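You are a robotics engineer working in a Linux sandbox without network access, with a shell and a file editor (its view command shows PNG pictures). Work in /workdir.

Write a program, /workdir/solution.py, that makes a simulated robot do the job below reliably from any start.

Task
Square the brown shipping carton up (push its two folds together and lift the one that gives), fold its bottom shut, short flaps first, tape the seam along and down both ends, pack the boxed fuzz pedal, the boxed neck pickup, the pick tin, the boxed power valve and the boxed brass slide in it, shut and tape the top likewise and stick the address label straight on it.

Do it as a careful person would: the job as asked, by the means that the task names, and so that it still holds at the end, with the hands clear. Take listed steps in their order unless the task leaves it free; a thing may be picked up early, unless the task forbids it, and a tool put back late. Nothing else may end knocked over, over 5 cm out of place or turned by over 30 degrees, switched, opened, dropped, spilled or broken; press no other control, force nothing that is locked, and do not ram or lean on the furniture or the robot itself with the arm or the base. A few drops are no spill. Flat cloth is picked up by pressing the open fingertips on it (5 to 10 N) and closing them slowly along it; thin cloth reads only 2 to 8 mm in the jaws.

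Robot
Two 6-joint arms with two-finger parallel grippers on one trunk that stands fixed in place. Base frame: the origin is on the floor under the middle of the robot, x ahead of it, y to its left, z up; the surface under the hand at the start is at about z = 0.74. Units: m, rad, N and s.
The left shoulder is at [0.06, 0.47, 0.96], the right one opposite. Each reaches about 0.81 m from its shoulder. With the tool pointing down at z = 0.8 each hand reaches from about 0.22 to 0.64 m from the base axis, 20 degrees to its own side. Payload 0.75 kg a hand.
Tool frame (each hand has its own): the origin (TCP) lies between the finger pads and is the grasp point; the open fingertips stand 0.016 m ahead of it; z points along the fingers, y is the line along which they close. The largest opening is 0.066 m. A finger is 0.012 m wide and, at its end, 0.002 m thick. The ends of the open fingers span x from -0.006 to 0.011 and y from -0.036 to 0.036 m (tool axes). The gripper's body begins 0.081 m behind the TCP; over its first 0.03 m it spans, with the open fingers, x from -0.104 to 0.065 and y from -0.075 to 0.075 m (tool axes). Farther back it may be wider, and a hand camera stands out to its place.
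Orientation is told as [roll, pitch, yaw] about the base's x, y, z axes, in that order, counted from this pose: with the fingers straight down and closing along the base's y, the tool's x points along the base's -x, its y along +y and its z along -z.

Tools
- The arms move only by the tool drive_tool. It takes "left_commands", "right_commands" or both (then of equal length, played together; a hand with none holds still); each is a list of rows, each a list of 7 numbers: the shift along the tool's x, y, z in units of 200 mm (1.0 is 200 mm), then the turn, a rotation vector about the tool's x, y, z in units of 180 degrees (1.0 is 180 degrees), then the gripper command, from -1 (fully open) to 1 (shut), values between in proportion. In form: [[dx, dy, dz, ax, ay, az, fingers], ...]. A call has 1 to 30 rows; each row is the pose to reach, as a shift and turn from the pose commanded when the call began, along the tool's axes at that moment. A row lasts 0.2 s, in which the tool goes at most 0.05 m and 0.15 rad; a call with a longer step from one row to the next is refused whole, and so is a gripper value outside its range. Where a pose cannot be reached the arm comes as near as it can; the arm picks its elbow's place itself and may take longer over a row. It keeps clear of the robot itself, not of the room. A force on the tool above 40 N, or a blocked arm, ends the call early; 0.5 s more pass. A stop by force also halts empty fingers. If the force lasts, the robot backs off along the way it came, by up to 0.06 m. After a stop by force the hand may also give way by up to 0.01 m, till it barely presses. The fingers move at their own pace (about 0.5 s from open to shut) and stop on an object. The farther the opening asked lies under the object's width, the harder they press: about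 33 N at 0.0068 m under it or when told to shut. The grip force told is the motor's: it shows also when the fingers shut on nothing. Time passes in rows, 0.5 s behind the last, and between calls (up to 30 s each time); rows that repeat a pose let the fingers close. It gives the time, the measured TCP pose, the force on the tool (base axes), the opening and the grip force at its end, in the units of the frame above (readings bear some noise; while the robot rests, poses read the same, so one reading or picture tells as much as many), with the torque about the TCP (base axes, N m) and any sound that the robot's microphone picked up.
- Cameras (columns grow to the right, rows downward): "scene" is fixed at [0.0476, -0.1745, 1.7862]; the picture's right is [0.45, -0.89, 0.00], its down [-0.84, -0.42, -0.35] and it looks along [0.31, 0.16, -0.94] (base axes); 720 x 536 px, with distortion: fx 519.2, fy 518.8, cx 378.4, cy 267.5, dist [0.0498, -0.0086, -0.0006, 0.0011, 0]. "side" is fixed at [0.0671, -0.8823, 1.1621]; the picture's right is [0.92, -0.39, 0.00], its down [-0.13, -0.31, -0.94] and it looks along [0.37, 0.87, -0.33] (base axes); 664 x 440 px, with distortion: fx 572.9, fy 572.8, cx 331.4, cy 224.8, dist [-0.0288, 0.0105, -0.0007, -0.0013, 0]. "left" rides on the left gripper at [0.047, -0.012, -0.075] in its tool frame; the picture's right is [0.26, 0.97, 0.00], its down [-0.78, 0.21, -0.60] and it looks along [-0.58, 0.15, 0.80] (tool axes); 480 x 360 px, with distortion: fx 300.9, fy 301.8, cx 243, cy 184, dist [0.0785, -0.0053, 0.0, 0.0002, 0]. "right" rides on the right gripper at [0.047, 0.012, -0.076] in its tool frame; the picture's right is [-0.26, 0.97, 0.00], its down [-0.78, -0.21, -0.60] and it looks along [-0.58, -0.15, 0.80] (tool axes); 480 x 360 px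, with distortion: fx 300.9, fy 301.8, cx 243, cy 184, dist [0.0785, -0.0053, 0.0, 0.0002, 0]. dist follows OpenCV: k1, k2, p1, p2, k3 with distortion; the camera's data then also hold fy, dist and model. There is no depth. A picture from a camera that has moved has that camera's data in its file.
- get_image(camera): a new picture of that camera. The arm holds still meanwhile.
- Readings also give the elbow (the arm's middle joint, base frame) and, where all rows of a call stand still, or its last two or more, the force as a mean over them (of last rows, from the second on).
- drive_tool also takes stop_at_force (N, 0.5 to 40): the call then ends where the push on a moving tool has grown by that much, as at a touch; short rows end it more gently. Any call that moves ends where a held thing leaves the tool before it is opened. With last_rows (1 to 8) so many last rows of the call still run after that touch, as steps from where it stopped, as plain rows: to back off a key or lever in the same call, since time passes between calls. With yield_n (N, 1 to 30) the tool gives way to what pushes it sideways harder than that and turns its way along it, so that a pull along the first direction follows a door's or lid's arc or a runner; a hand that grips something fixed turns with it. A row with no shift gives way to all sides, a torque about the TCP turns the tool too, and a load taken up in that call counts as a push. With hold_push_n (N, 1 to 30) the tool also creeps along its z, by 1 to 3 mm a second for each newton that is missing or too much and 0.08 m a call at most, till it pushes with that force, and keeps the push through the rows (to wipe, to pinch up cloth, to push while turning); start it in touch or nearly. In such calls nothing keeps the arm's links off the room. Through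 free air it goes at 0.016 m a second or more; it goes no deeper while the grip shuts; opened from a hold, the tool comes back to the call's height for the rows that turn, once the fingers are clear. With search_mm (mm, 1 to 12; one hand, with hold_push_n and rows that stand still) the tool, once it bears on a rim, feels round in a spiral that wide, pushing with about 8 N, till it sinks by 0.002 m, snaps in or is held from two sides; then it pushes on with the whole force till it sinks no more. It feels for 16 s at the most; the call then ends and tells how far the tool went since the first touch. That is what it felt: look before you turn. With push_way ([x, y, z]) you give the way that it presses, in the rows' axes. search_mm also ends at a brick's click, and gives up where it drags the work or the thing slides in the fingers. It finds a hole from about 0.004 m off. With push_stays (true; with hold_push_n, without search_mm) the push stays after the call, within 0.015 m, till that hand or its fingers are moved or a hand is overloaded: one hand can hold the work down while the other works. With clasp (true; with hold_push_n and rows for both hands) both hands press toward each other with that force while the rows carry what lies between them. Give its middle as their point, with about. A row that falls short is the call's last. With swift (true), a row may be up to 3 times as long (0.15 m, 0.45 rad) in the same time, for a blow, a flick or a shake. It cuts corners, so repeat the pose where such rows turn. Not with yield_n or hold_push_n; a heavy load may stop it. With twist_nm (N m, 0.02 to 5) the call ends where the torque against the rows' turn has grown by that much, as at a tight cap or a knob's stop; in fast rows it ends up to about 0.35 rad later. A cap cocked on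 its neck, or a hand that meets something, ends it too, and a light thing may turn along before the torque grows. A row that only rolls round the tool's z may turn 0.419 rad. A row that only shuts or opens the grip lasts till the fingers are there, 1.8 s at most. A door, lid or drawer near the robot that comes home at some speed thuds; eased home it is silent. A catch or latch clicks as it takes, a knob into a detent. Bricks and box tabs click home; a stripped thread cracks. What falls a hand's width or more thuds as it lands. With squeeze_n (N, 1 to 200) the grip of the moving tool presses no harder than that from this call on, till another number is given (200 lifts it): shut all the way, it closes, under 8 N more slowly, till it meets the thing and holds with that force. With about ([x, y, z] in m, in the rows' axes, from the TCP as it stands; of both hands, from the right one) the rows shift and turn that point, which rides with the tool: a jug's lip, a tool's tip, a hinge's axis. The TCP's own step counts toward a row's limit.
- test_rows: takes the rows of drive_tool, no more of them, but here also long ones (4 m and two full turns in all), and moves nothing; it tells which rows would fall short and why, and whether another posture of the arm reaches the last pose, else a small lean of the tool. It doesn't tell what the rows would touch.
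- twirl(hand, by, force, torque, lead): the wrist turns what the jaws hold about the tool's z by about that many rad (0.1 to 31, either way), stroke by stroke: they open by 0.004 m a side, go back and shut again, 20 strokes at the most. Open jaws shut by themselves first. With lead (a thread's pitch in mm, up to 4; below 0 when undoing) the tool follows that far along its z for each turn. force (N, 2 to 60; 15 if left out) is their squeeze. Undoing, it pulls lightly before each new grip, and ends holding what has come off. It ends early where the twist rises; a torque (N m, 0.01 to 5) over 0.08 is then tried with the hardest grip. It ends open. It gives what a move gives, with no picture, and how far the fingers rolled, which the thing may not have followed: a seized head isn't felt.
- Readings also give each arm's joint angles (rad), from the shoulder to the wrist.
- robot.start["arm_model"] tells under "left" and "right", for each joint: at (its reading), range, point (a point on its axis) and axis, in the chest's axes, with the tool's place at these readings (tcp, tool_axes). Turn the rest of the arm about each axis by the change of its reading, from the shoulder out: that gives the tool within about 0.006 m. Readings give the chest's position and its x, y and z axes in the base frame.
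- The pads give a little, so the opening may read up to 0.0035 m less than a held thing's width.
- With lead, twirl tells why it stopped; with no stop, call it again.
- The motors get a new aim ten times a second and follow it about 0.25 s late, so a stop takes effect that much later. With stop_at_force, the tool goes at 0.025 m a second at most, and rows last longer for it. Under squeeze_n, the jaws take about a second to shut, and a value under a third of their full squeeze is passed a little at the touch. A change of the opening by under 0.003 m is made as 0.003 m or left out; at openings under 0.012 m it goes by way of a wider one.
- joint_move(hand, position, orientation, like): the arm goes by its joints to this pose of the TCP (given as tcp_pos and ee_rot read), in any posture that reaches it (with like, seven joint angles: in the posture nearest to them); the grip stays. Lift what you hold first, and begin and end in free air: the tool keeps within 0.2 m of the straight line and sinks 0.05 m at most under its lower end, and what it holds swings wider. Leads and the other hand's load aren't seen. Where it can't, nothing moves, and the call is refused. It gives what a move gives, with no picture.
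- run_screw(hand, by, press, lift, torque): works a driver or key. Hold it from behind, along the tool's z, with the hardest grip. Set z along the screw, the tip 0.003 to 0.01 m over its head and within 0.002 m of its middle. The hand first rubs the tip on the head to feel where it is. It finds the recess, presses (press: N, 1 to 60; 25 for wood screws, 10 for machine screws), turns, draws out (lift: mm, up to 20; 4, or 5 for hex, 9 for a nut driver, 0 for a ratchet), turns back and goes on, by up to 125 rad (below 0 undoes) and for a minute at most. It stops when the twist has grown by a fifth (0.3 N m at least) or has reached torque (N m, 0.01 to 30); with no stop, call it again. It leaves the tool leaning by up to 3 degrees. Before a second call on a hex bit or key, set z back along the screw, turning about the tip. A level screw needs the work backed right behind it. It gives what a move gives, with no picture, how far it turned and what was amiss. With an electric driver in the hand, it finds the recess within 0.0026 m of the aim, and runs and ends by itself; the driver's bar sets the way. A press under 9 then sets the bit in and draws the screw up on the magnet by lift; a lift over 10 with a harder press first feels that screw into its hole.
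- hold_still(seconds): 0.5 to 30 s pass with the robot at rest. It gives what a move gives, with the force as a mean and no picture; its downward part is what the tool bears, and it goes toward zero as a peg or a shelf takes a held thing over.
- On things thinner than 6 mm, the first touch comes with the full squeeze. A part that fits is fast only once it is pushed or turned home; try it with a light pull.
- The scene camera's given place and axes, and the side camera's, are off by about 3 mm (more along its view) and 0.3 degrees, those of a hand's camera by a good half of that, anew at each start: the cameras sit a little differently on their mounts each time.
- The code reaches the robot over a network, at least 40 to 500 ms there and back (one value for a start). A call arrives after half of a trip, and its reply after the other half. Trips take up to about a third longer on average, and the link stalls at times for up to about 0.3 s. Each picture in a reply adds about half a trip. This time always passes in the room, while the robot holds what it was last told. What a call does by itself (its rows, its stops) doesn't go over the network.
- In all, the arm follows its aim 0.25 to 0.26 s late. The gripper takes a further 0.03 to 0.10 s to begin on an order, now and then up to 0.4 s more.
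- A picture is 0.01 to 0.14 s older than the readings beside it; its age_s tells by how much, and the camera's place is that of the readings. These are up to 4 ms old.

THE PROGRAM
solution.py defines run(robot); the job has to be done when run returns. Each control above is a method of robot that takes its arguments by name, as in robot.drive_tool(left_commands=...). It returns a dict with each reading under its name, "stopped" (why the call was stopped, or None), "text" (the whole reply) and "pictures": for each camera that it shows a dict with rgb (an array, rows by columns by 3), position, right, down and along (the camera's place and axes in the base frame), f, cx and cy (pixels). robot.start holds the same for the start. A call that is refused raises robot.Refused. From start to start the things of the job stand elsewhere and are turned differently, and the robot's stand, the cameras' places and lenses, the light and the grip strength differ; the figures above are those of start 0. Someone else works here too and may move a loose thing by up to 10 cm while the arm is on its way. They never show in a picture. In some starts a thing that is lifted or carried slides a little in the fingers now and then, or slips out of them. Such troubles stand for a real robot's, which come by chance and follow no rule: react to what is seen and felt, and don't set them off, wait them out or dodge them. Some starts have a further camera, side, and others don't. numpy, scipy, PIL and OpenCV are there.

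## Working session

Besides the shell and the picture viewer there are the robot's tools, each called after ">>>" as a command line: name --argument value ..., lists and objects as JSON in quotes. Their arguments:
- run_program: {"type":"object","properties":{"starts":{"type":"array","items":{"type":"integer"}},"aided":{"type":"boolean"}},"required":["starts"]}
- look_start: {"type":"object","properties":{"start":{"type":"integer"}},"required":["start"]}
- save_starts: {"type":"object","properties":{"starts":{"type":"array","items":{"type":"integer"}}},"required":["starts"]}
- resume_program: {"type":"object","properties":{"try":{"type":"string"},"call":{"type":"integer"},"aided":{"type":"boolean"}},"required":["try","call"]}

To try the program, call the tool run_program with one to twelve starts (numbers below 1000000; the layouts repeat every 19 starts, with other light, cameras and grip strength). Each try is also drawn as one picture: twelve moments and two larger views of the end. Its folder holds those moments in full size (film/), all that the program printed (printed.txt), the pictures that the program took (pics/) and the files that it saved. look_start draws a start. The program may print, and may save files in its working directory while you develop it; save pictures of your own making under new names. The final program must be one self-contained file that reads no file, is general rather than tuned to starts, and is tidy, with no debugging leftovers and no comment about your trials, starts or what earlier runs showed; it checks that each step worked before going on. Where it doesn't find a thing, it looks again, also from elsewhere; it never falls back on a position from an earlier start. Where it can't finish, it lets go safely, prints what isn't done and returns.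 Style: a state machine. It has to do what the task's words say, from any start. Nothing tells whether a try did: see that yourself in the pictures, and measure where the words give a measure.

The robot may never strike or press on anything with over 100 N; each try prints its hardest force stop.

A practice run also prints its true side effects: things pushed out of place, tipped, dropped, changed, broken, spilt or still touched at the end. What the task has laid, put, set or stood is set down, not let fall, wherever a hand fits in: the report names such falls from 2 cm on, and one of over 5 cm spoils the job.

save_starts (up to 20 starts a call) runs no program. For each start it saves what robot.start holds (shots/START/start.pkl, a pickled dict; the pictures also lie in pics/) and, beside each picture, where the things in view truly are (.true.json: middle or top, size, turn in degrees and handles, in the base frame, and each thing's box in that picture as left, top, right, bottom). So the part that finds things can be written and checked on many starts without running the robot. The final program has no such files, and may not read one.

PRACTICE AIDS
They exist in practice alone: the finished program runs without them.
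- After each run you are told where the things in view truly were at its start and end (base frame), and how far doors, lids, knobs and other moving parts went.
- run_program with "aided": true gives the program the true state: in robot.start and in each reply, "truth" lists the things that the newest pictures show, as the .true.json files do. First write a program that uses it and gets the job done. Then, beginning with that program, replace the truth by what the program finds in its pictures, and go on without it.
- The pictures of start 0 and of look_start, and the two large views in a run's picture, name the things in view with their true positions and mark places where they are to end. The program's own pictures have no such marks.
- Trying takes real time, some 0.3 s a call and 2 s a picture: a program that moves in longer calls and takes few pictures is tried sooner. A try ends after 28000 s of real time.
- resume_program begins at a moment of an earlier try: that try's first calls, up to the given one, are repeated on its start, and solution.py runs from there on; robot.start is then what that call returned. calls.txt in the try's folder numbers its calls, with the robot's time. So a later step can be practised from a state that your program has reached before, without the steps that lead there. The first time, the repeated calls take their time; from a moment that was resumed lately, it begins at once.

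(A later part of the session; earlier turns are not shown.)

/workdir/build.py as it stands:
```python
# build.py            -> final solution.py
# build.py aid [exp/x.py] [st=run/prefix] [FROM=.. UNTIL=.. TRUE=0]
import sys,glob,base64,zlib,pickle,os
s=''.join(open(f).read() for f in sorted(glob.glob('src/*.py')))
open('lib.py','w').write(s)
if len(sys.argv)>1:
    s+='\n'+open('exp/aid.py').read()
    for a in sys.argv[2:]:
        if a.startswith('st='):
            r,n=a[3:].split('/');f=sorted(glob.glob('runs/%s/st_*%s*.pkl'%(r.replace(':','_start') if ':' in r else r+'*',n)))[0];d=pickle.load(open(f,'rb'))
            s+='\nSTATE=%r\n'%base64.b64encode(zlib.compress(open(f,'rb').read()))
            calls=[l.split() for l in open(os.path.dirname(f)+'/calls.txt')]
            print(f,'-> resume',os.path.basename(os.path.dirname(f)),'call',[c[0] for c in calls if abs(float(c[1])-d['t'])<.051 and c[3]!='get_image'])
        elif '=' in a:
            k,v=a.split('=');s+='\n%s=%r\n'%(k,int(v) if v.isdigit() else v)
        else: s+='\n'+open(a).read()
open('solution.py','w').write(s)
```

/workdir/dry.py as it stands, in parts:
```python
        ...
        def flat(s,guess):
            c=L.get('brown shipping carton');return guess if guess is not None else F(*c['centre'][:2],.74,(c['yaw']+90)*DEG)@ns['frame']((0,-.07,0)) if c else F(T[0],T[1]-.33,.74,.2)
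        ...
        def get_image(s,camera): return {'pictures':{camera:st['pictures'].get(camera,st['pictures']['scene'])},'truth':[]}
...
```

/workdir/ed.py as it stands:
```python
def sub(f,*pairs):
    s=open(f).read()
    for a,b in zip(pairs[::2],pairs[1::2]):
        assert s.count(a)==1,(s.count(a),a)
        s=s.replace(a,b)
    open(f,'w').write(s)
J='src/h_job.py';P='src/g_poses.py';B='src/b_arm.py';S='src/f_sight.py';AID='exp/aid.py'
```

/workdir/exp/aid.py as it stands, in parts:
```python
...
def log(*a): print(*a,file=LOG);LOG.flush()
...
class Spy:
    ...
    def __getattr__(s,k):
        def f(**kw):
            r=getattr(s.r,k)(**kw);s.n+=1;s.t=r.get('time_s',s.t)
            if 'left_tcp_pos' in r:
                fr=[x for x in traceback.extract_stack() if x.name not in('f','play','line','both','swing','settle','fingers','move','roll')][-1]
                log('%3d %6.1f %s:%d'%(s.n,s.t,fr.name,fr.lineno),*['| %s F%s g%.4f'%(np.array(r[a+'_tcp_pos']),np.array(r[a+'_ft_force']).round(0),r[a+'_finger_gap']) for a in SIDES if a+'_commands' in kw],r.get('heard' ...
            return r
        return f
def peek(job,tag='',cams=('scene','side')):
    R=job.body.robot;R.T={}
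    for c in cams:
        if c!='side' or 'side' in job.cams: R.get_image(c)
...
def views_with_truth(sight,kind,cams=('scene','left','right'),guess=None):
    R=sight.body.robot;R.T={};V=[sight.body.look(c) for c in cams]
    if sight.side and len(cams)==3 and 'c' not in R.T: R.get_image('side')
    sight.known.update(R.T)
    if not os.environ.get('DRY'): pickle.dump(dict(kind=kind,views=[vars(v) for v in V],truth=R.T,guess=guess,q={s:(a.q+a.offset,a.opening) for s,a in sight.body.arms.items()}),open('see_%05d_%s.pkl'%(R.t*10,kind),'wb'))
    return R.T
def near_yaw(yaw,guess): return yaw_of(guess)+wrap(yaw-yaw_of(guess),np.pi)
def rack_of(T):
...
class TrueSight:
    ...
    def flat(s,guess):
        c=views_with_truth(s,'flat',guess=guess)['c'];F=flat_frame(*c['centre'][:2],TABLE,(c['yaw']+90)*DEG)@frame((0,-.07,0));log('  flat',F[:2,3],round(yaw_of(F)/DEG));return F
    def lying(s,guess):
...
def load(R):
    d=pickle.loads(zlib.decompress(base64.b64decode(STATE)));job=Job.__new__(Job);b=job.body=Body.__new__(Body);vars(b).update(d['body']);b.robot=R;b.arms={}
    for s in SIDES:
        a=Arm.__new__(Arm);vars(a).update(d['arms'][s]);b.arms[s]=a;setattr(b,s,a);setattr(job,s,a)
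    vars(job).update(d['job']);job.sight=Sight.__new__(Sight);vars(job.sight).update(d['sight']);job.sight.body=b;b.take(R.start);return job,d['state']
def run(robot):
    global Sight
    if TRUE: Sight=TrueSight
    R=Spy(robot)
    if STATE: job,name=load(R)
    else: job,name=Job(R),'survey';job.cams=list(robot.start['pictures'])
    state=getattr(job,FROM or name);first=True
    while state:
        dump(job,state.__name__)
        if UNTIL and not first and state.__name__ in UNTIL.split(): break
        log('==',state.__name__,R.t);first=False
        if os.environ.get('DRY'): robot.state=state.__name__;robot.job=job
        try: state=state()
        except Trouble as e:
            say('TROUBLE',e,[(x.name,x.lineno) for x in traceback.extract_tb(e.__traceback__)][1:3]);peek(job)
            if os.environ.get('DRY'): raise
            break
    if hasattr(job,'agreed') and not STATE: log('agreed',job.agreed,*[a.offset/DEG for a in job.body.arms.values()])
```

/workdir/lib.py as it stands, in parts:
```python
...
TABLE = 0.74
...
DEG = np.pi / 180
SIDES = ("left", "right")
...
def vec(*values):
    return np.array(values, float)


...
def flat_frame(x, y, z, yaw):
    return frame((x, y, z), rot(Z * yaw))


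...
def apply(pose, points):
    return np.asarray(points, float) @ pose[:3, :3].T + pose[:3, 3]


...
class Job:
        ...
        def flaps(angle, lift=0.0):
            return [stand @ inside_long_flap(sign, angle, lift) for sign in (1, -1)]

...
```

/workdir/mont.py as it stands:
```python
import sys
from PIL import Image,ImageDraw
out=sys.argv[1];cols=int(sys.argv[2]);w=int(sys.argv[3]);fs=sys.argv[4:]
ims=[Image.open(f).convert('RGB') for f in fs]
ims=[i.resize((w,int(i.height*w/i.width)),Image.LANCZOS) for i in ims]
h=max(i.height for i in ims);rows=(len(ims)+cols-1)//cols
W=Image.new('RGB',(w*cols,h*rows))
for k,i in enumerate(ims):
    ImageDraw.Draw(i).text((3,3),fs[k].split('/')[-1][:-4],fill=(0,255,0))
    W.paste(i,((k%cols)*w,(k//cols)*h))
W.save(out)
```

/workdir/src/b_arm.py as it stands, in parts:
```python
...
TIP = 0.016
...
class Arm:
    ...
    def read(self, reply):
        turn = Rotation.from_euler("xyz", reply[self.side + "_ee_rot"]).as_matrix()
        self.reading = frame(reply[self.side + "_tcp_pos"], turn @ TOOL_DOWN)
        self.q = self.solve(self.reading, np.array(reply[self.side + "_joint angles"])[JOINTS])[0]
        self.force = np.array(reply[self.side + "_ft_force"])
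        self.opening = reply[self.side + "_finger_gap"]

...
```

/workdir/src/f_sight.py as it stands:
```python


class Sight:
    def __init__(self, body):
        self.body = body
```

```bash
cd /workdir; for s in 2 4 13 8; do echo "--- $s"; grep -E "^  (flat|lying|standing|gun)|^\[|agreed|^\{" runs/067_start$s/log.txt | cut -c1-170; done; for s in 2 4 13; do echo "--- $s"; grep "fold:" runs/067_start$s/log.txt | cut -c1-130 | head -$([ $s = 13 ] && echo 50 || echo 14); done
```

```text
--- 2
  gun [0.403, -0.344, 0.769] -1.0 0
  flat [ 0.353 -0.09 ] 13
  flat [ 0.336 -0.086] 3
  flat [ 0.332 -0.085] 1
  lying [ 0.332 -0.093] 1 backW=102 leftW=78 rightW=78 off [-0.     0.044] 0.742 0
  standing [ 0.37  -0.035] 1 backW=93 leftW=87 rightW=87 off [-0.01  -0.002] 0.861 90
agreed {'left': 2510, 'right': 1687, 'scene': 563} [ 0.162  0.483  0.433 -1.95  -0.646 -0.957] [ 0.494  0.668 -0.165  0.365 -1.895 -0.944]
--- 4
  gun [0.492, -0.246, 0.769] 1.0 0
  flat [0.494 0.008] 5
  flat [0.406 0.015] -1
  flat [0.397 0.016] 0
  lying [ 0.395 -0.008] 0 backW=102 leftW=78 rightW=78 off [-0.002  0.027] 0.742 0
  standing [0.41 0.  ] 11 backW=102 leftW=78 rightW=78 off [-0.01  0.  ] 0.861 90
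agreed {'left': 2118, 'right': 1794, 'scene': 554} [ 1.191  0.256 -0.186 -3.048  0.443 -1.405] [ 0.501  0.132  0.013 -1.926  1.506 -1.35 ]
--- 13
  gun [0.434, -0.344, 0.769] -1.0 0
  flat [ 0.443 -0.081] 2
  flat [ 0.349 -0.083] -2
  lying [ 0.348 -0.103] -2 backW=101 leftW=79 rightW=79 off [0.    0.031] 0.742 0
  standing [ 0.384 -0.033] 6 backW=98 leftW=82 rightW=82 off [ 0.004 -0.   ] 0.861 90
  standing [ 0.397 -0.04 ] -12 backB=-1 backW=92 frontB=35 leftB=88 leftW=88 rightB=82 rightW=88 off [ 0.012 -0.009] 0.861 90
agreed {'left': 2077, 'right': 1627, 'scene': 606} [-0.922 -0.01  -0.465  2.103  0.77  -1.572] [ 1.183  0.109 -0.359 -2.856 -0.42  -0.483]
--- 8
  gun [0.43, -0.147, 0.769] 6.0 0
  flat [0.427 0.096] 20
  flat [0.366 0.107] 5
  flat [0.351 0.115] 0
  lying [0.349 0.089] -1 backW=103 leftW=77 rightW=77 off [-0.002  0.025] 0.742 0
  standing [0.366 0.041] 6 backW=96 leftW=84 rightW=84 off [-0.014 -0.006] 0.861 90
  standing [0.36  0.023] 0 backB=41 backW=93 frontB=53 leftB=89 leftW=87 rightB=88 rightW=87 off [-0.008 -0.018] 0.861 90
  standing [0.379 0.04 ] 65 backB=41 backW=93 frontB=53 leftB=89 leftW=87 rightB=88 rightW=87 off [-0.007 -0.003] 0.861 90
  gun [0.43, -0.147, 0.769] 6.0 0
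agreed {'left': 1749, 'right': 1333, 'scene': 525} [ 0.024  0.123  0.071 -1.94   0.455 -0.582] [-0.196  0.285 -0.529  2.08  -1.484  1.546]
--- 2
102  137.8 fold:861 | [0.373 0.156 1.037] F[1. 1. 2.] g0.0000 | [ 0.376 -0.234  1.031] F[ 1. -0.  2.] g0.0000  
103  139.3 fold:862 | [0.374 0.105 0.985] F[-4.  4.  1.] g0.0000 | [ 0.376 -0.184  0.981] F[ 0. -0.  3.] g0.0000  
104  140.3 fold:863 | [0.373 0.105 0.986] F[ 5. -4. -0.] g0.0000  
105  141.1 fold:863 | [0.373 0.106 0.986] F[ 5. -3. -1.] g0.0000  
106  141.8 fold:863 | [0.373 0.105 0.988] F[ 0.  1. -2.] g0.0000  
107  144.3 fold:864 | [0.376 0.033 0.919] F[ 2. -4.  5.] g0.0000 | [ 0.376 -0.109  0.911] F[1. 3. 5.] g0.0000  
108  145.5 fold:866 | [0.374 0.044 0.979] F[-0. -0. -3.] g0.0000 | [ 0.377 -0.11   0.915] F[0. 0. 1.] g0.0000  
109  149.5 fold:870 | [0.294 0.041 0.984] F[-2.  4. -1.] g0.0300  
110  150.2 fold:872 | [0.294 0.038 0.983] F[-4.  4. -1.] g0.0300  
111  151.9 fold:875 | [0.296 0.036 0.932] F[ 0. -3.  6.] g0.0300  
112  154.2 fold:876 | [0.3   0.036 0.934] F[-3.  3.  5.] g0.0140  
113  156.3 fold:878 | [0.302 0.036 0.934] F[-4.  2.  3.] g0.0032  
114  158.1 fold:879 | [0.309 0.036 0.931] F[-6.  4.  5.] g0.0034  
115  162.1 fold:881 | [ 0.344 -0.101  1.007] F[-3. -3. -1.] g0.0280  
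--- 4
102  147.9 fold:861 | [0.383 0.191 1.034] F[ 4. -2.  1.] g0.0000 | [ 0.46  -0.184  1.033] F[-6. -3. -2.] g0.0000  
103  149.2 fold:862 | [0.393 0.144 0.983] F[-4.  3. -1.] g0.0000 | [ 0.452 -0.136  0.984] F[0. 0. 2.] g0.0000  
104  150.0 fold:863 | [0.395 0.143 0.983] F[-4.  2. -1.] g0.0000  
105  152.5 fold:864 | [0.428 0.078 0.945] F[-4. 10. 29.] g0.0000 | [ 0.46 -0.07  0.95] F[ 4. -2. 27.] g0.0000  
106  153.8 fold:866 | [0.411 0.085 0.973] F[ 0. -1. -3.] g0.0000 | [ 0.456 -0.071  0.95 ] F[-1. -7. 19.] g0.0000  
107  157.9 fold:870 | [0.33  0.066 0.978] F[-4.  7. -0.] g0.0301  
108  158.8 fold:872 | [0.331 0.064 0.978] F[-3.  5.  1.] g0.0301  
109  159.8 fold:872 | [0.332 0.063 0.98 ] F[ 4. -3.  1.] g0.0299  
110  160.6 fold:872 | [0.329 0.062 0.982] F[ 3. -3.  0.] g0.0299  
111  162.3 fold:875 | [0.335 0.058 0.948] F[-2.  4. 19.] g0.0298  
112  164.2 fold:876 | [0.348 0.059 0.952] F[-2.  5. 19.] g0.0150  
113  165.9 fold:878 | [0.353 0.061 0.948] F[ 2.  3. 16.] g0.0000  
114  167.8 fold:879 | [0.354 0.064 0.943] F[-4.  7. 16.] g0.0000  
115  171.9 fold:881 | [ 0.4   -0.057  1.011] F[-5. -4. -2.] g0.0281  
--- 13
 93  141.6 fold:861 | [0.371 0.16  1.024] F[ 0. -0.  2.] g0.0000 | [ 0.412 -0.223  1.031] F[-1. -1.  0.] g0.0000  
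 94  142.9 fold:862 | [0.373 0.109 0.973] F[-4.  3. -0.] g0.0000 | [ 0.408 -0.175  0.983] F[1. 1. 1.] g0.0000  
 95  143.8 fold:863 | [0.374 0.11  0.974] F[-2.  0. -3.] g0.0000 | [ 0.408 -0.175  0.981] F[ 2.  2. -1.] g0.0000  
 96  144.8 fold:863 | [ 0.407 -0.176  0.982] F[ 3.  2. -1.] g0.0000  
 97  147.4 fold:864 | [0.386 0.039 0.904] F[ 2. -2.  5.] g0.0000 | [ 0.405 -0.106  0.912] F[1. 2. 5.] g0.0000  
 98  148.7 fold:866 | [0.383 0.048 0.964] F[ 1.  0. -3.] g0.0000 | [ 0.403 -0.103  0.916] F[ 0. -0. -1.] g0.0000  
 99  152.9 fold:870 | [0.301 0.038 0.97 ] F[-3.  4. -2.] g0.0299  
100  153.8 fold:872 | [0.301 0.036 0.971] F[-4.  4. -1.] g0.0299  
101  155.6 fold:875 | [0.301 0.035 0.918] F[ 1. -1.  4.] g0.0299  
102  158.1 fold:876 | [0.303 0.035 0.915] F[-4.  2.  5.] g0.0142  
103  160.3 fold:878 | [0.305 0.037 0.914] F[-4.  2.  2.] g0.0055  
104  162.8 fold:879 | [0.31  0.037 0.912] F[-4.  4.  6.] g0.0046  
105  167.0 fold:881 | [ 0.368 -0.098  1.009] F[-3. -4. -1.] g0.0281  
106  168.0 fold:883 | [ 0.369 -0.095  1.009] F[-4. -3. -1.] g0.0281  
107  168.9 fold:883 | [ 0.369 -0.094  1.01 ] F[-1. -0. -1.] g0.0281  
108  169.8 fold:883 | [ 0.367 -0.095  1.009] F[5. 3. 0.] g0.0281  
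109  171.4 fold:884 | [ 0.369 -0.094  0.978] F[1. 1. 2.] g0.0281  
110  173.4 fold:885 | [ 0.369 -0.094  0.967] F[-1.  0.  3.] g0.0142  
111  174.9 fold:886 | [0.309 0.036 0.919] F[ 6. -4. -1.] g0.0197  
112  177.3 fold:887 | [0.36  0.093 0.961] F[-0. -0. -2.] g0.0197  
113  178.8 fold:888 | [ 0.388 -0.086  0.962] F[-2. -3. 32.] g0.0183  
114  183.2 fold:891 | [0.343 0.012 0.966] F[ 4. -5.  0.] g0.0000  
115  184.1 fold:893 | [0.343 0.013 0.965] F[ 5. -6.  0.] g0.0000  
116  185.0 fold:893 | [0.342 0.014 0.966] F[ 5. -6.  1.] g0.0000  
117  186.5 fold:894 | [0.336 0.015 0.92 ] F[-1.  0. 12.] g0.0000  
118  188.8 fold:895 | [ 0.46  -0.088  1.02 ] F[-6. -4. -2.] g0.0502  
119  189.7 fold:897 | [ 0.463 -0.087  1.02 ] F[-4. -3. -2.] g0.0502  
120  190.6 fold:897 | [ 0.461 -0.087  1.02 ] F[6. 3. 1.] g0.0502  
121  192.0 fold:898 | [ 0.462 -0.087  0.992] F[0. 0. 4.] g0.0499  
122  193.1 fold:899 | [ 0.463 -0.087  0.99 ] F[-2.  0.  1.] g0.0281  
123  194.6 fold:901 | [ 0.415 -0.085  0.984] F[ 6.  4. -0.] g0.0281  
124  196.0 fold:901 | [ 0.407 -0.09   0.981] F[10.  6. 12.] g0.0270  
125  197.3 fold:901 | [ 0.409 -0.106  0.935] F[ 5. -2. 10.] g0.0273  
126  200.3 fold:902 | [0.333 0.114 1.027] F[ 2. -4.  0.] g0.0000 | [ 0.424 -0.181  1.041] F[6. 3. 1.] g0.0281  
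```

```bash
cd /workdir && python3 - <<'E'
from ed import *
sub(AID,'''r.get('heard',''),r['stopped'] or '')
''','''r.get('heard',''),r['stopped'] or '')
                if VERB and fr.name in VERB.split() and not any(x.name in('settle','swing') for x in traceback.extract_stack()):
                    s.T={}
                    for c in s.cams: s.get_image(c)
                    c=s.T.get('c',{});log('      #%d'%s.n,flaps(s.T),'|',c.get('centre'),c.get('yaw'),c.get('tilt'))
''','''    state=getattr(job,FROM or name);first=True
''','''    state=getattr(job,FROM or name);first=True;R.cams=[c for c in('scene','side') if c in job.cams]
''',
'''        c=views_with_truth(s,'flat',guess=guess)['c'];F=flat_frame(*c['centre'][:2],TABLE,(c['yaw']+90)*DEG)@''','''        c=body_of(views_with_truth(s,'flat',guess=guess));F=flat_frame(*c['centre'][:2],TABLE,(c['yaw']+90)*DEG)@''',
'''def near_yaw(''','''def body_of(T):
    if 'c' in T: return T['c']
    o=T['c inside'];y=o['yaw']*DEG;p=np.array(o.get('top') or o['centre']);return dict(centre=list(p+.045*vec(-np.sin(y),np.cos(y),0)),yaw=o['yaw'])
def near_yaw(''')
E
python3 - <<'E'
import pickle,glob
for f in sorted(glob.glob('/workdir/runs/067_start0/see_*flat.pkl')):
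    T=pickle.load(open(f,'rb'))['truth'];print(f,list(T))
for k,o in T.items():
    if k.startswith('c'): print(o)
E
python3 build.py aid st=067:4/stand_up VERB="tip_over fold" UNTIL=turn_to_tape; grep -E "tape:|lay:|take_gun" runs/067_start8/log.txt | cut -c1-120
```

```text
/workdir/runs/067_start0/see_00408_flat.pkl ['c', 'boxed fuzz pedal', 'c inside', 'boxed neck pickup', 'pick tin', 'boxed power valve', 'boxed brass slide', 'address label', 'red tape gun', 'label feeder', 'order tray', 'c left wall', 'c right top flap', 'c left bottom flap', 'c left top flap', 'c right wall', 'c back top flap', 'c back wall']
/workdir/runs/067_start0/see_00537_flat.pkl ['boxed fuzz pedal', 'c inside', 'boxed neck pickup', 'pick tin', 'boxed power valve', 'boxed brass slide', 'address label', 'red tape gun', 'order tray', 'label feeder', 'c right wall', 'c left wall', 'c left bottom flap', 'c right bottom flap', 'c back wall', 'c back bottom flap']
{'name': 'brown shipping carton inside', 'top': [0.28, 0.087, 0.813], 'size': [0.188, 0.128], 'yaw': -91.0}
{'name': 'brown shipping carton right wall', 'centre': [0.322, -0.084, 0.744], 'moves': 'turns', 'axis': [-1.0, 0.02, 0.0], 'pivot': [0.323, -0.014, 0.743], 'now': 2.0, 'shut_open': [90.0, 0.0]}
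{'name': 'brown shipping carton left wall', 'centre': [0.326, 0.116, 0.748], 'moves': 'turns', 'axis': [-1.0, 0.02, 0.0], 'pivot': [0.324, 0.046, 0.749], 'now': 2.0, 'shut_open': [90.0, 0.0]}
{'name': 'brown shipping carton left bottom flap', 'centre': [0.243, 0.118, 0.748], 'handles': [[0.215, 0.096, 0.749]], 'moves': 'turns', 'axis': [-0.02, -1.0, 0.03], 'pivot': [0.279, 0.117, 0.748], 'now': 0.0, 'shut_open': [90.0, 0.0]}
{'name': 'brown shipping carton right bottom flap', 'centre': [0.239, -0.082, 0.744], 'handles': [[0.212, -0.059, 0.743]], 'moves': 'turns', 'axis': [0.02, 1.0, -0.03], 'pivot': [0.275, -0.083, 0.744], 'now': -0.0, 'shut_open': [90.0, 0.0]}
{'name': 'brown shipping carton back wall', 'centre': [0.322, -0.054, 0.751], 'moves': 'turns', 'axis': [-1.0, 0.02, 0.0], 'pivot': [0.32, -0.154, 0.749], 'now': 178.0, 'shut_open': [90.0, 0.0]}
{'name': 'brown shipping carton back bottom flap', 'centre': [0.236, -0.052, 0.751], 'handles': [[0.208, -0.084, 0.751]], 'moves': 'turns', 'axis': [-0.02, -1.0, 0.0], 'pivot': [0.272, -0.053, 0.751], 'now': 0.0, 'shut_open': [90.0, 0.0]}
runs/067_start4/st_01085_stand_up.pkl -> resume 067_start4 call ['80']
154  216.0 tape:956 | [0.299 0.075 0.998] F[-1. -1.  2.] g0.0660  
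155  216.8 tape:958 | [0.298 0.074 0.998] F[-2.  2. -1.] g0.0660  
156  218.5 tape:959 | [0.299 0.075 0.931] F[-4.  2. 16.] g0.0405  
157  221.9 take_gun:928 | [ 0.472 -0.163  0.975] F[-6. -5. -3.] g0.0655  
160  223.4 take_gun:931 | [ 0.395 -0.174  0.842] F[ 4.  3. -2.] g0.0396  
161  224.2 take_gun:932 | [ 0.394 -0.176  0.841] F[ 4.  4. -1.] g0.0396  
162  224.9 take_gun:932 | [ 0.394 -0.179  0.841] F[ 4.  3. -3.] g0.0396  
163  225.7 take_gun:932 | [ 0.393 -0.177  0.841] F[ 5.  4. -2.] g0.0396  
164  227.2 take_gun:933 | [ 0.394 -0.176  0.764] F[0. 1. 2.] g0.0396  
165  228.0 take_gun:934 | [ 0.392 -0.177  0.761] F[-1. -0.  1.] g0.0396  
166  229.5 take_gun:935 | [ 0.391 -0.176  0.761] F[-2. -1.  3.] g0.0219  
167  232.7 take_gun:937 | [ 0.418 -0.179  1.059] F[-6. -5. -7.] g0.0219  
168  239.4 tape:978 | [ 0.549 -0.132  1.153] F[ 5.  4. -3.] g0.0219  
169  240.9 tape:978 | [ 0.49  -0.114  1.141] F[ 6.  4. -4.] g0.0219  
172  243.4 tape:980 | [ 0.525 -0.021  1.04 ] F[ 1.  0. -2.] g0.0219  
173  244.6 lay:973 | [0.491 0.004 1.038] F[ 6.  5. -6.] g0.0219  
174  245.8 lay:973 | [0.488 0.005 1.044] F[-0. -1. -8.] g0.0219  
175  246.9 lay:973 | [0.482 0.01  1.05 ] F[ 1.  0. -8.] g0.0219  
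176  248.1 lay:973 | [0.479 0.013 1.032] F[ 0. -0. -1.] g0.0219  
177  249.2 lay:973 | [0.471 0.019 1.045] F[ 0.  0. -8.] g0.0219  
```

```bash
cd /workdir && python3 - <<'E'
from ed import *
sub(AID,"p+.045*vec(-np.sin(y),np.cos(y),0)","p+.043*vec(-np.sin(y),np.cos(y),0)")
E
grep heldgun runs/067_start8/log.txt | cut -c1-400; ls runs/067_start8/pics/*.png | tail -6;  cd runs/067_start8/pics; python3 ../../../mont.py ../../../v/a.png 2 560 $(ls *.png | tail -4)
```

```text
  heldgun {'name': 'red tape gun', 'centre': [0.515, -0.104, 1.107], 'size': [0.307, 0.125, 0.058], 'yaw': 63.0, 'tilt': 135, 'foot_top_z': [0.976, 1.237], 'handles': [[0.469, -0.156, 1.172]]} [ 0.504 -0.128  1.113]
runs/067_start8/pics/184_scene.png
runs/067_start8/pics/185_right.png
runs/067_start8/pics/197_scene.png
runs/067_start8/pics/198_right.png
runs/067_start8/pics/205_scene.png
runs/067_start8/pics/206_side.png
```

View /workdir/v/a.png

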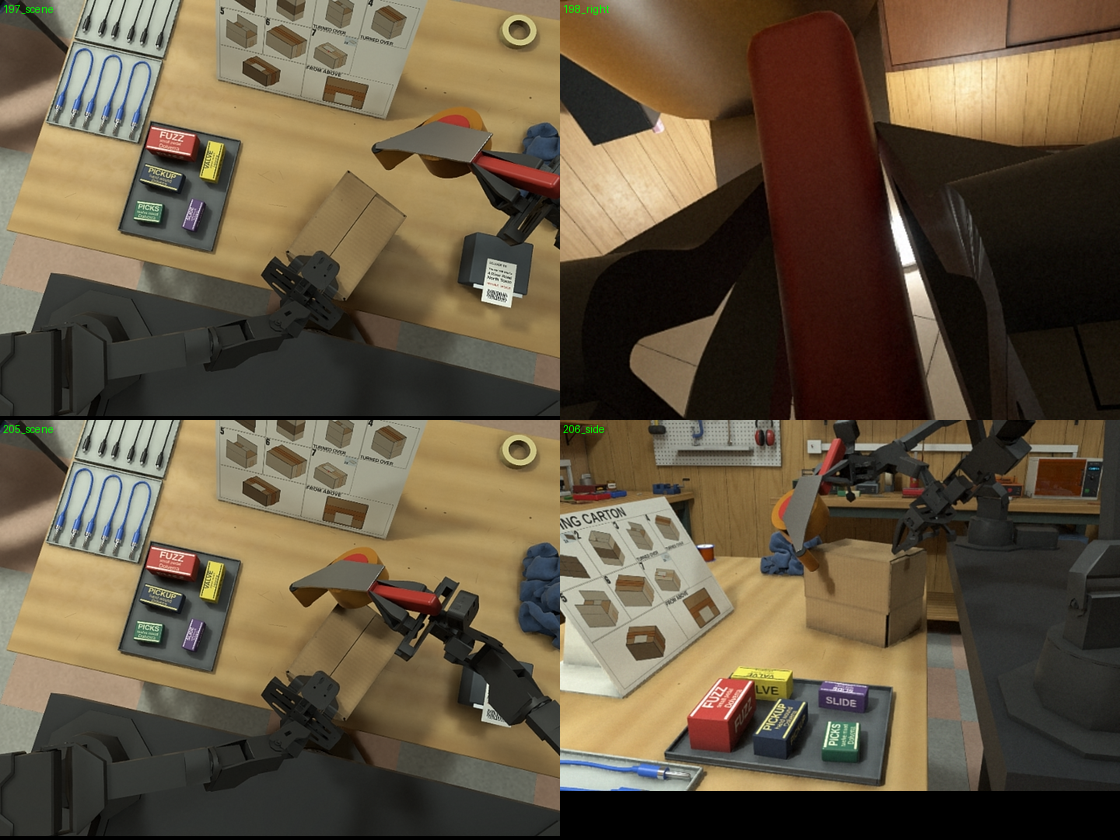

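>>> resume_program --try "067_start4" --call 80 --aided true

```text
start 4: the program ran to its end; ended at 217 s after 115 calls; force stops 0; side effects: none; picture: runs/068_start4/film.png
truly, at the start (base frame, m): brown shipping carton middle [0.488, 0.078, 0.742], turned -85.0 degrees; boxed fuzz pedal middle [0.565, 0.357, 0.768], turned -88.0 degrees; brown shipping carton inside top [0.444, 0.074, 0.813], turned -85.0 degrees; boxed neck pickup middle [0.482, 0.362, 0.759], turned -93.0 degrees; pick tin middle [0.4, 0.372, 0.754], turned -85.0 degrees; boxed power valve middle [0.545, 0.259, 0.762], turned 1.0 degrees; boxed brass slide middle [0.415, 0.27, 0.759], turned -4.0 degrees; address label middle [0.412, -0.4, 0.815], turned -90.0 degrees; brown shipping carton left bottom flap middle [0.403, 0.1, 0.748], turned to 0.0 degrees (shut 90.0, open 0.0); order tray middle [0.48, 0.322, 0.746], turned -90.0 degrees; brown shipping carton front bottom flap middle [0.402, 0.07, 0.742], turned to 0.0 degrees (shut 90.0, open 0.0); brown shipping carton left wall middle [0.485, 0.108, 0.748], turned to 2.0 degrees (shut 90.0, open 0.0); brown shipping carton back bottom flap middle [0.414, -0.07, 0.751], turned to 0.0 degrees (shut 90.0, open 0.0); brown shipping carton left top flap middle [0.567, 0.115, 0.748], turned to 0.0 degrees (shut 90.0, open 0.0); brown shipping carton back wall middle [0.5, -0.062, 0.751], turned to 178.0 degrees (shut 90.0, open 0.0); brown shipping carton front top flap middle [0.574, 0.085, 0.742], turned to 0.0 degrees (shut 90.0, open 0.0)
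truly, at the end (base frame, m): brown shipping carton middle [0.349, 0.001, 0.861], turned -96.0 degrees; boxed fuzz pedal middle [0.565, 0.357, 0.768], turned -88.0 degrees; brown shipping carton inside top [0.42, -0.007, 0.906], turned -96.0 degrees; boxed neck pickup middle [0.482, 0.362, 0.759], turned -93.0 degrees; pick tin middle [0.4, 0.372, 0.754], turned -85.0 degrees; boxed power valve middle [0.545, 0.259, 0.762], turned 1.0 degrees; boxed brass slide middle [0.415, 0.27, 0.759], turned -4.0 degrees; address label middle [0.412, -0.4, 0.815], turned -90.0 degrees; brown shipping carton right bottom flap middle [0.414, -0.076, 0.909], turned to 88.4 degrees (shut 90.0, open 0.0); brown shipping carton left bottom flap middle [0.426, 0.056, 0.909], turned to 88.6 degrees (shut 90.0, open 0.0); brown shipping carton back bottom flap middle [0.466, -0.019, 0.938], turned to 44.4 degrees (shut 90.0, open 0.0); brown shipping carton front bottom flap middle [0.377, -0.002, 0.934], turned to 52.4 degrees (shut 90.0, open 0.0); brown shipping carton right wall middle [0.408, -0.112, 0.861], turned to 87.4 degrees (shut 90.0, open 0.0); brown shipping carton left wall middle [0.431, 0.091, 0.861], turned to 87.4 degrees (shut 90.0, open 0.0); brown shipping carton back wall middle [0.491, -0.021, 0.861], turned to 92.6 degrees (shut 90.0, open 0.0); brown shipping carton left top flap middle [0.431, 0.091, 0.779], turned to 0.0 degrees (shut 90.0, open 0.0)
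truly, parts that move: brown shipping carton left bottom flap turns from 90 (shut) to 0 (open) degrees: 0 at the start, 0 to 112.4 on the way, 88.6 at the end; brown shipping carton front bottom flap turns from 90 (shut) to 0 (open) degrees: 0 at the start, 0 to 90.3 on the way, 52.4 at the end; brown shipping carton left wall turns from 90 (shut) to 0 (open) degrees: 2 at the start, 2 to 135 on the way, 87.4 at the end; brown shipping carton back bottom flap turns from 90 (shut) to 0 (open) degrees: 0 at the start, -0.5 to 88.2 on the way, 44.4 at the end; brown shipping carton left top flap turns from 90 (shut) to 0 (open) degrees: 0 at the start, 0 to 0 on the way, 0 at the end; brown shipping carton back wall turns from 90 (shut) to 0 (open) degrees: 178 at the start, 45 to 178 on the way, 92.6 at the end; brown shipping carton front top flap turns from 90 (shut) to 0 (open) degrees: 0 at the start, 0 to 1.4 on the way, 1.3 at the end; brown shipping carton back top flap turns from 90 (shut) to 0 (open) degrees: 0 at the start, 0 to 0 on the way, 0 at the end
```

```bash
cd /workdir && python3 - <<'E'
import re
L=open('runs/068_start4/log.txt').read().split('\n')
for l in L:
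    if l.startswith('      #') or l.startswith('  ') and not l.strip()[0].isdigit(): print(re.sub(r' (back|right)W=\d+','',l.strip())[:110])
    elif 'tip_over' in l: print(l[:125])
E
grep tip_over runs/067_start4/log.txt | cut -c1-125
```

```text
lying [ 0.395 -0.008] 0 leftW=78 off [-0.002  0.027] 0.742 0
  5  118.1 tip_over:808 | [0.399 0.189 1.063] F[ 3. -2. -0.] g0.0658 | [ 0.393 -0.242  1.065] F[0. 1. 2.] g0.0660  
  6  119.6 tip_over:810 | [0.406 0.145 0.962] F[-4.  2.  1.] g0.0658 | [ 0.397 -0.197  0.962] F[ 1. -0.  2.] g0.0660  
#8 leftW=78 | [0.395, -0.008, 0.742] -90.0 0
  9  121.5 tip_over:811 | [0.409 0.122 0.86 ] F[-3.  1.  2.] g0.0658 | [ 0.399 -0.175  0.862] F[-2. -1.  3.] g0.0660  
#11 leftW=78 | [0.395, -0.008, 0.742] -90.0 0
 12  122.8 tip_over:812 | [0.408 0.122 0.858] F[ 2. -0. -2.] g0.0658  
 13  123.7 tip_over:812 | [0.407 0.122 0.858] F[ 3. -3. -4.] g0.0658  
 14  125.2 tip_over:813 | [0.408 0.102 0.86 ] F[-4.  8.  5.] g0.0656 | [ 0.405 -0.157  0.861] F[-4. -6.  3.] g0.0660  
#16 leftW=80 | [0.399, -0.012, 0.742] -88.0 0
 17  126.9 tip_over:814 | [0.409 0.101 0.86 ] F[-5. 11.  5.] g0.0655 | [ 0.406 -0.156  0.861] F[-2. -8.  4.] g0.0660  
#19 leftW=81 | [0.4, -0.013, 0.742] -88.0 0
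 20  130.9 tip_over:815 | [0.469 0.127 0.888] F[-6.  7.  2.] g0.0658 | [ 0.461 -0.122  0.884] F[-6. -8.  1.] g0.0660  
#22 leftW=87 | [0.347, 0.005, 0.871] -89.0 88
 23  132.6 tip_over:816 | [0.471 0.127 0.872] F[-5.  9.  4.] g0.0658 | [ 0.464 -0.122  0.872] F[-5. -7.  4.] g0.0660  
#25 leftW=88 | [0.349, 0.002, 0.862] -89.0 90
 26  134.3 tip_over:817 | [0.471 0.148 0.872] F[ 6. -2. -3.] g0.0658 | [ 0.463 -0.143  0.869] F[ 5.  2. -4.] g0.0660  
#28 leftW=88 | [0.349, 0.002, 0.861] -89.0 90
 29  136.9 tip_over:818 | [0.466 0.218 1.054] F[-0.  0. -3.] g0.0658 | [ 0.458 -0.214  1.052] F[-0.  0. -2.] g0.0660  
#31 leftW=88 | [0.349, 0.002, 0.861] -89.0 90
standing [0.421 0.001] 1 leftW=88 off [0.001 0.001] 0.861 90
#40 leftW=88 | [0.349, 0.002, 0.861] -89.0 90
#45 leftB=112 leftW=88 rightB=113 | [0.344, 0.0, 0.861] -88.0 90
#48 leftB=58 leftW=87 rightB=108 | [0.346, -0.001, 0.861] -87.0 90
#51 leftB=58 leftW=87 rightB=107 | [0.346, -0.001, 0.861] -87.0 90
#55 leftB=93 leftW=87 rightB=107 | [0.347, -0.001, 0.861] -88.0 90
#58 frontB=12 leftB=96 leftW=88 rightB=106 | [0.353, 0.0, 0.861] -90.0 90
#61 frontB=20 leftB=95 leftW=88 rightB=106 | [0.351, 0.0, 0.862] -90.0 90
#64 frontB=47 leftB=92 leftW=88 rightB=106 | [0.351, 0.0, 0.861] -90.0 90
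#67 frontB=48 leftB=92 leftW=87 rightB=84 | [0.35, 0.0, 0.861] -91.0 90
#72 frontB=49 leftB=92 leftW=87 rightB=84 | [0.35, -0.001, 0.861] -91.0 90
#75 frontB=52 leftB=92 leftW=87 rightB=85 | [0.35, -0.001, 0.861] -91.0 90
#78 frontB=49 leftB=92 leftW=87 rightB=84 | [0.354, 0.0, 0.861] -90.0 90
#81 frontB=48 leftB=89 leftW=87 rightB=84 | [0.356, 0.004, 0.863] -92.0 90
#84 frontB=90 leftB=90 leftW=87 rightB=90 | [0.357, 0.003, 0.861] -91.0 90
#87 frontB=90 leftB=90 leftW=87 rightB=90 | [0.357, 0.003, 0.861] -91.0 90
#92 frontB=90 leftB=90 leftW=87 rightB=90 | [0.358, 0.003, 0.861] -91.0 90
#95 frontB=90 frontT=1 leftB=90 leftW=87 rightB=90 | [0.354, 0.0, 0.861] -94.0 90
#100 frontB=90 leftB=90 leftW=87 rightB=90 | [0.355, 0.0, 0.861] -94.0 90
#103 frontB=90 leftB=90 leftW=87 rightB=90 | [0.355, 0.0, 0.861] -94.0 90
#106 backB=14 frontB=90 leftB=90 leftW=87 rightB=90 | [0.35, -0.001, 0.861] -95.0 90
#109 backB=42 frontB=90 leftB=90 leftW=87 rightB=90 | [0.35, -0.001, 0.861] -96.0 90
#112 backB=88 frontB=90 leftB=90 leftW=87 rightB=90 | [0.351, -0.001, 0.861] -96.0 90
#115 backB=44 frontB=52 leftB=89 leftW=87 rightB=88 | [0.349, 0.001, 0.861] -96.0 90
 85  118.1 tip_over:808 | [0.4   0.189 1.063] F[ 4. -3. -1.] g0.0658 | [ 0.392 -0.242  1.063] F[0. 0. 1.] g0.0660  
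 86  119.6 tip_over:810 | [0.405 0.144 0.963] F[-3.  0.  2.] g0.0658 | [ 0.397 -0.197  0.963] F[-0. -1.  2.] g0.0660  
 87  121.1 tip_over:811 | [0.408 0.122 0.861] F[-3.  2.  2.] g0.0658 | [ 0.4   -0.174  0.861] F[-2. -2.  3.] g0.0660  
 88  121.9 tip_over:812 | [0.408 0.122 0.859] F[-0.  0.  2.] g0.0658  
 89  122.8 tip_over:812 | [ 0.399 -0.173  0.861] F[-0.  0.  2.] g0.0660  
 90  123.6 tip_over:812 | [ 0.399 -0.174  0.859] F[ 2.  1. -4.] g0.0660  
 91  125.1 tip_over:813 | [0.408 0.102 0.859] F[-4.  7.  6.] g0.0656 | [ 0.405 -0.158  0.863] F[-3. -5.  3.] g0.0660  
 92  126.4 tip_over:814 | [0.407 0.098 0.86 ] F[-3.  8.  6.] g0.0656 | [ 0.406 -0.155  0.864] F[-1. -6.  2.] g0.0660  
 93  129.9 tip_over:815 | [0.466 0.122 0.887] F[-6.  6.  2.] g0.0660 | [ 0.463 -0.123  0.886] F[-5. -6.  1.] g0.0660  
 94  131.2 tip_over:816 | [0.468 0.122 0.871] F[-6.  6.  4.] g0.0660 | [ 0.464 -0.123  0.87 ] F[-3. -6.  2.] g0.0660  
 95  132.5 tip_over:817 | [0.472 0.147 0.871] F[ 5. -2. -3.] g0.0658 | [ 0.463 -0.143  0.871] F[ 6.  2. -3.] g0.0660  
 96  134.6 tip_over:818 | [0.467 0.219 1.054] F[ 0. -1. -3.] g0.0658 | [ 0.458 -0.215  1.052] F[-0. -0. -3.] g0.0660  
```

```bash
cd /workdir && python3 build.py aid st=067:13/fold VERB="fold" UNTIL=turn_to_tape; python3 build.py aid st=067:2/fold VERB="fold" UNTIL=turn_to_tape; grep "fold:" runs/067_start2/log.txt | cut -c1-130 | tail -11; cat > tr.py <<'E'
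# tr.py run [from_call] : compact trace with truth lines
import sys,re,glob
L=open(glob.glob('runs/%s*/log.txt'%sys.argv[1].replace(':','_start'))[0]).read().split('\n');a=int(sys.argv[2]) if len(sys.argv)>2 else 0;b=int(sys.argv[3]) if len(sys.argv)>3 else 9999
for p,l in zip(L,L[1:]):
    if l.startswith('      #') and a<=int(l.split()[0][1:])<=b:
        print(re.sub(r' +',' ',re.sub(r'0\.(\d)',r'.\1',' '.join(p.split()[2:])+' '+re.sub(r' (back|right)W=\d+','',l.strip())))[:190])
E
```

```text
runs/067_start13/st_01274_fold.pkl -> resume 067_start13 call ['87']
runs/067_start2/st_01252_fold.pkl -> resume 067_start2 call ['96']
114  158.1 fold:879 | [0.309 0.036 0.931] F[-6.  4.  5.] g0.0034  
115  162.1 fold:881 | [ 0.344 -0.101  1.007] F[-3. -3. -1.] g0.0280  
116  162.9 fold:883 | [ 0.346 -0.101  1.009] F[-3. -2. -1.] g0.0280  
117  163.7 fold:883 | [ 0.345 -0.1    1.009] F[5. 4. 1.] g0.0280  
118  165.1 fold:884 | [ 0.344 -0.099  0.977] F[0. 1. 2.] g0.0280  
119  166.5 fold:885 | [ 0.345 -0.1    0.968] F[-0.  0.  4.] g0.0141  
120  167.9 fold:886 | [0.309 0.036 0.938] F[ 6. -4. -0.] g0.0202  
121  170.7 fold:887 | [0.362 0.09  0.982] F[-3.  2.  1.] g0.0204  
122  172.6 fold:888 | [ 0.362 -0.095  0.949] F[-4. -4. 24.] g0.0160  
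123  174.6 fold:891 | [0.358 0.079 1.022] F[ 2. -0.  3.] g0.0116  stopped in row 5 (right hand): the held thing left the tool; the
124  178.2 fold:891 | [0.389 0.055 1.019] F[-4.  5. -1.] g0.0172  stopped in row 14 (left hand): the arm was blocked; the commande
```

```bash
cd /workdir && python3 - <<'E'
from ed import *
sub(AID,'''log('%3d %6.1f %s:%d'%(s.n,s.t,fr.name,fr.lineno),*['| %s F%s g%.4f'%(np.array(r[a+'_tcp_pos']),np.array(r[a+'_ft_force']).round(0),r[a+'_finger_gap']) for a in SIDES if a+'_commands' in kw]''',
'''s.job.body.left.read(r);s.job.body.right.read(r)
                log('%3d %6.1f %s:%d'%(s.n,s.t,fr.name,fr.lineno),*['| %s%s e%s F%s g%.4f'%(a[0],m.tip,((m.tip-apply(m.aim,Z*TIP))*1e3).round().astype(int),m.force.round().astype(int),m.opening) for a,m in s.job.body.arms.items() if a+'_commands' in kw]''',
"first=True;R.cams","first=True;R.job=job;R.cams")
E
python3 build.py aid st=067:2/fold VERB="fold" UNTIL=turn_to_tape; python3 dry.py 2
```

```text
runs/067_start2/st_01252_fold.pkl -> resume 067_start2 call ['96']
start 2 [0.38  0.222] dry ok: 58 s, 26 calls
```

>>> resume_program --try "067_start2" --call 96 --aided true

```text
start 2: the program ran to its end; ended at 182 s after 63 calls; force stops 1, the hardest at 44 N; side effects: none; picture: runs/069_start2/film.png
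truly, at the start (base frame, m): brown shipping carton middle [0.337, -0.022, 0.742], turned -77.0 degrees; boxed fuzz pedal middle [0.465, 0.257, 0.768], turned -88.0 degrees; brown shipping carton inside top [0.294, -0.033, 0.813], turned -77.0 degrees; boxed neck pickup middle [0.382, 0.262, 0.759], turned -93.0 degrees; pick tin middle [0.3, 0.272, 0.754], turned -85.0 degrees; boxed power valve middle [0.445, 0.159, 0.762], turned 1.0 degrees; boxed brass slide middle [0.315, 0.17, 0.759], turned -4.0 degrees; address label middle [0.312, -0.5, 0.815], turned -90.0 degrees; order tray middle [0.38, 0.222, 0.746], turned -90.0 degrees; brown shipping carton left top flap middle [0.41, 0.026, 0.748], turned to 0.0 degrees (shut 90.0, open 0.0); brown shipping carton left wall middle [0.33, 0.007, 0.748], turned to 2.0 degrees (shut 90.0, open 0.0); brown shipping carton front top flap middle [0.421, -0.002, 0.742], turned to 0.0 degrees (shut 90.0, open 0.0); patch plug middle [0.498, 0.366, 0.75], turned -90.0 degrees; brown shipping carton left bottom flap middle [0.25, -0.012, 0.748], turned to 0.0 degrees (shut 90.0, open 0.0); brown shipping carton front bottom flap middle [0.253, -0.042, 0.742], turned to 0.0 degrees (shut 90.0, open 0.0); patch plug middle [0.498, 0.406, 0.75], turned -90.0 degrees
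truly, at the end (base frame, m): brown shipping carton middle [0.378, -0.011, 0.892], turned -88.0 degrees; boxed fuzz pedal middle [0.465, 0.257, 0.768], turned -88.0 degrees; brown shipping carton inside top [0.449, -0.03, 0.933], turned -88.0 degrees; boxed neck pickup middle [0.382, 0.262, 0.759], turned -93.0 degrees; pick tin middle [0.3, 0.272, 0.754], turned -85.0 degrees; boxed power valve middle [0.445, 0.159, 0.762], turned 1.0 degrees; boxed brass slide middle [0.315, 0.17, 0.759], turned -4.0 degrees; address label middle [0.312, -0.5, 0.815], turned -90.0 degrees; brown shipping carton left bottom flap middle [0.446, 0.023, 0.985], turned to 52.9 degrees (shut 90.0, open 0.0); brown shipping carton front bottom flap middle [0.375, -0.05, 0.969], turned to -4.4 degrees (shut 90.0, open 0.0); brown shipping carton right bottom flap middle [0.452, -0.105, 0.918], turned to 60.1 degrees (shut 90.0, open 0.0); brown shipping carton left wall middle [0.447, 0.079, 0.937], turned to 87.6 degrees (shut 90.0, open 0.0); brown shipping carton right wall middle [0.452, -0.104, 0.847], turned to 87.6 degrees (shut 90.0, open 0.0); brown shipping carton back bottom flap middle [0.521, -0.052, 0.969], turned to -0.7 degrees (shut 90.0, open 0.0); brown shipping carton left top flap middle [0.448, 0.115, 0.863], turned to 0.0 degrees (shut 90.0, open 0.0); brown shipping carton right top flap middle [0.453, -0.067, 0.773], turned to 1.2 degrees (shut 90.0, open 0.0)
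truly, parts that move: brown shipping carton left top flap turns from 90 (shut) to 0 (open) degrees: 0 at the start, 0 to 0 on the way, 0 at the end; brown shipping carton left wall turns from 90 (shut) to 0 (open) degrees: 2 at the start, 2 to 135 on the way, 87.6 at the end; brown shipping carton front top flap turns from 90 (shut) to 0 (open) degrees: 0 at the start, -12.3 to 0.4 on the way, -12.3 at the end; brown shipping carton left bottom flap turns from 90 (shut) to 0 (open) degrees: 0 at the start, 0 to 106 on the way, 52.9 at the end; brown shipping carton front bottom flap turns from 90 (shut) to 0 (open) degrees: 0 at the start, -22.7 to 46.8 on the way, -4.4 at the end; brown shipping carton back bottom flap turns from 90 (shut) to 0 (open) degrees: 0 at the start, -7.7 to 0 on the way, -0.7 at the end; brown shipping carton back wall turns from 90 (shut) to 0 (open) degrees: 178 at the start, 45 to 178 on the way, 92.2 at the end; brown shipping carton back top flap turns from 90 (shut) to 0 (open) degrees: 0 at the start, 0 to 0.4 on the way, 0.4 at the end
TROUBLE stopped in row 2 (left hand): the force on the tool passed its limit at 44 N (the readings are from after the stop); the commanded pose is now the measured one [('fold', 893), ('settle', 310)]
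  @ 63  backB=-1 frontB=-5 leftB=53 leftW=88 rightB=60 rightT=1 rightW=88 | [0.378, -0.011, 0.892] -88.0 89
```

```bash
cd /workdir && python3 tr.py 069; ls runs/069_start2/pics/*.png | xargs -n1 basename | tr '\n' ' '
```

```text
fold:862 | l[.375 .102 .963] e[ 0 0 -2] F[-4 4 -1] g.0000 | r[ .379 -.171 .966] e[-2 -1 1] F[ 1 -1 2] g.0000 #9 leftW=87 | [.298, -.032, .861] -89.0 90
fold:864 | l[.377 .026 .896] e[ 0 -5 3] F[ 1 -4 5] g.0000 | r[ .377 -.096 .894] e[-2 4 1] F[1 2 5] g.0000 #15 backB=-1 frontB=-1 leftB=106 leftW=87 rightB=110 | [.294, -.036, .861] -89.0 90
fold:866 | l[.375 .038 .957] e[-2 -1 0] F[ 2 -1 -2] g.0000 | r[ .379 -.096 .898] e[ 0 0 -3] F[2 0 0] g.0000 #18 backB=-1 frontB=-1 leftB=53 leftW=87 rightB=103 | [.296, -.036, .861] -89.0 90
fold:870 | l[.296 .033 .963] e[0 1 0] F[-2 4 -1] g.0300 #21 backB=-1 frontB=-1 leftB=53 leftW=87 rightB=102 | [.296, -.036, .861] -89.0 90
fold:875 | l[.296 .03 .912] e[-1 -2 1] F[ 1 -1 7] g.0301 #24 backB=-1 frontB=-1 leftB=84 leftW=87 rightB=101 | [.296, -.036, .861] -89.0 90
fold:876 | l[.295 .031 .913] e[-1 -1 2] F[-5 5 6] g.0144 #27 backB=-1 frontB=14 leftB=89 leftW=87 rightB=100 | [.294, -.035, .861] -88.0 90
fold:878 | l[.297 .031 .912] e[ 1 -1 0] F[-3 3 5] g.0034 #30 backB=-1 frontB=20 leftB=85 leftW=89 rightB=100 | [.295, -.036, .861] -89.0 90
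fold:879 | l[.298 .031 .911] e[ 2 -1 -1] F[-4 3 5] g.0034 #33 backB=-1 frontB=45 leftB=87 leftW=89 rightB=99 | [.295, -.036, .861] -9.0 90
fold:881 | r[ .347 -.086 .991] e[ 0 -1 -2] F[-3 -3 -1] g.0280 #36 backB=-1 frontB=45 leftB=88 leftW=88 rightB=85 | [.295, -.036, .861] -9.0 90
fold:884 | r[ .348 -.085 .962] e[0 0 1] F[-1 0 2] g.0280 #42 backB=-1 frontB=45 leftB=88 leftW=88 rightB=85 | [.295, -.036, .861] -9.0 90
fold:885 | r[ .347 -.085 .952] e[-2 0 -5] F[-1 0 3] g.0141 #45 backB=-1 frontB=47 leftB=88 leftW=88 rightB=85 | [.295, -.036, .861] -9.0 90
fold:886 | l[.296 .031 .917] e[ 4 -1 1] F[ 6 -6 -2] g.0202 #48 backB=-1 frontB=43 leftB=88 leftW=88 rightB=84 | [.299, -.036, .861] -89.0 90
fold:887 | l[.349 .084 .959] e[-1 -1 -2] F[-4 2 -1] g.0197 #51 backB=-1 frontB=24 leftB=87 leftW=88 rightB=78 | [.334, .011, .875] -96.0 90
fold:888 | r[ .365 -.08 .935] e[ 0 5 18] F[-4 -5 26] g.0162 #54 backB=-1 frontB=24 leftB=87 leftW=88 rightB=78 | [.346, .013, .873] -91.0 89
fold:891 | l[.351 .074 .998] e[17 65 43] F[ 6 -3 4] g.0130 stopped in row 5 (right hand): the held thing left the tool; the commanded pose is now the measured one #57 backB=-1 frontB=8 leftB
fold:891 | l[.386 .049 .988] e[52 39 33] F[ 7 18 26] g.0242 #60 backB=-8 frontB=-23 frontT=-12 leftB=53 leftW=98 rightB=57 rightT=2 | [.382, -.005, .888] -91.0 93
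120_scene.png 121_left.png 122_right.png 125_scene.png 126_side.png 131_scene.png 132_side.png 134_scene.png 135_side.png 137_scene.png 138_side.png 140_scene.png 141_side.png 143_scene.png 144_side.png 146_scene.png 147_side.png 149_scene.png 150_side.png 152_scene.png 153_side.png 158_scene.png 159_side.png 161_scene.png 162_side.png 164_scene.png 165_side.png 167_scene.png 168_side.png 170_scene.png 171_side.png 173_scene.png 174_side.png 176_scene.png 177_side.png 179_scene.png 180_side.png 
```

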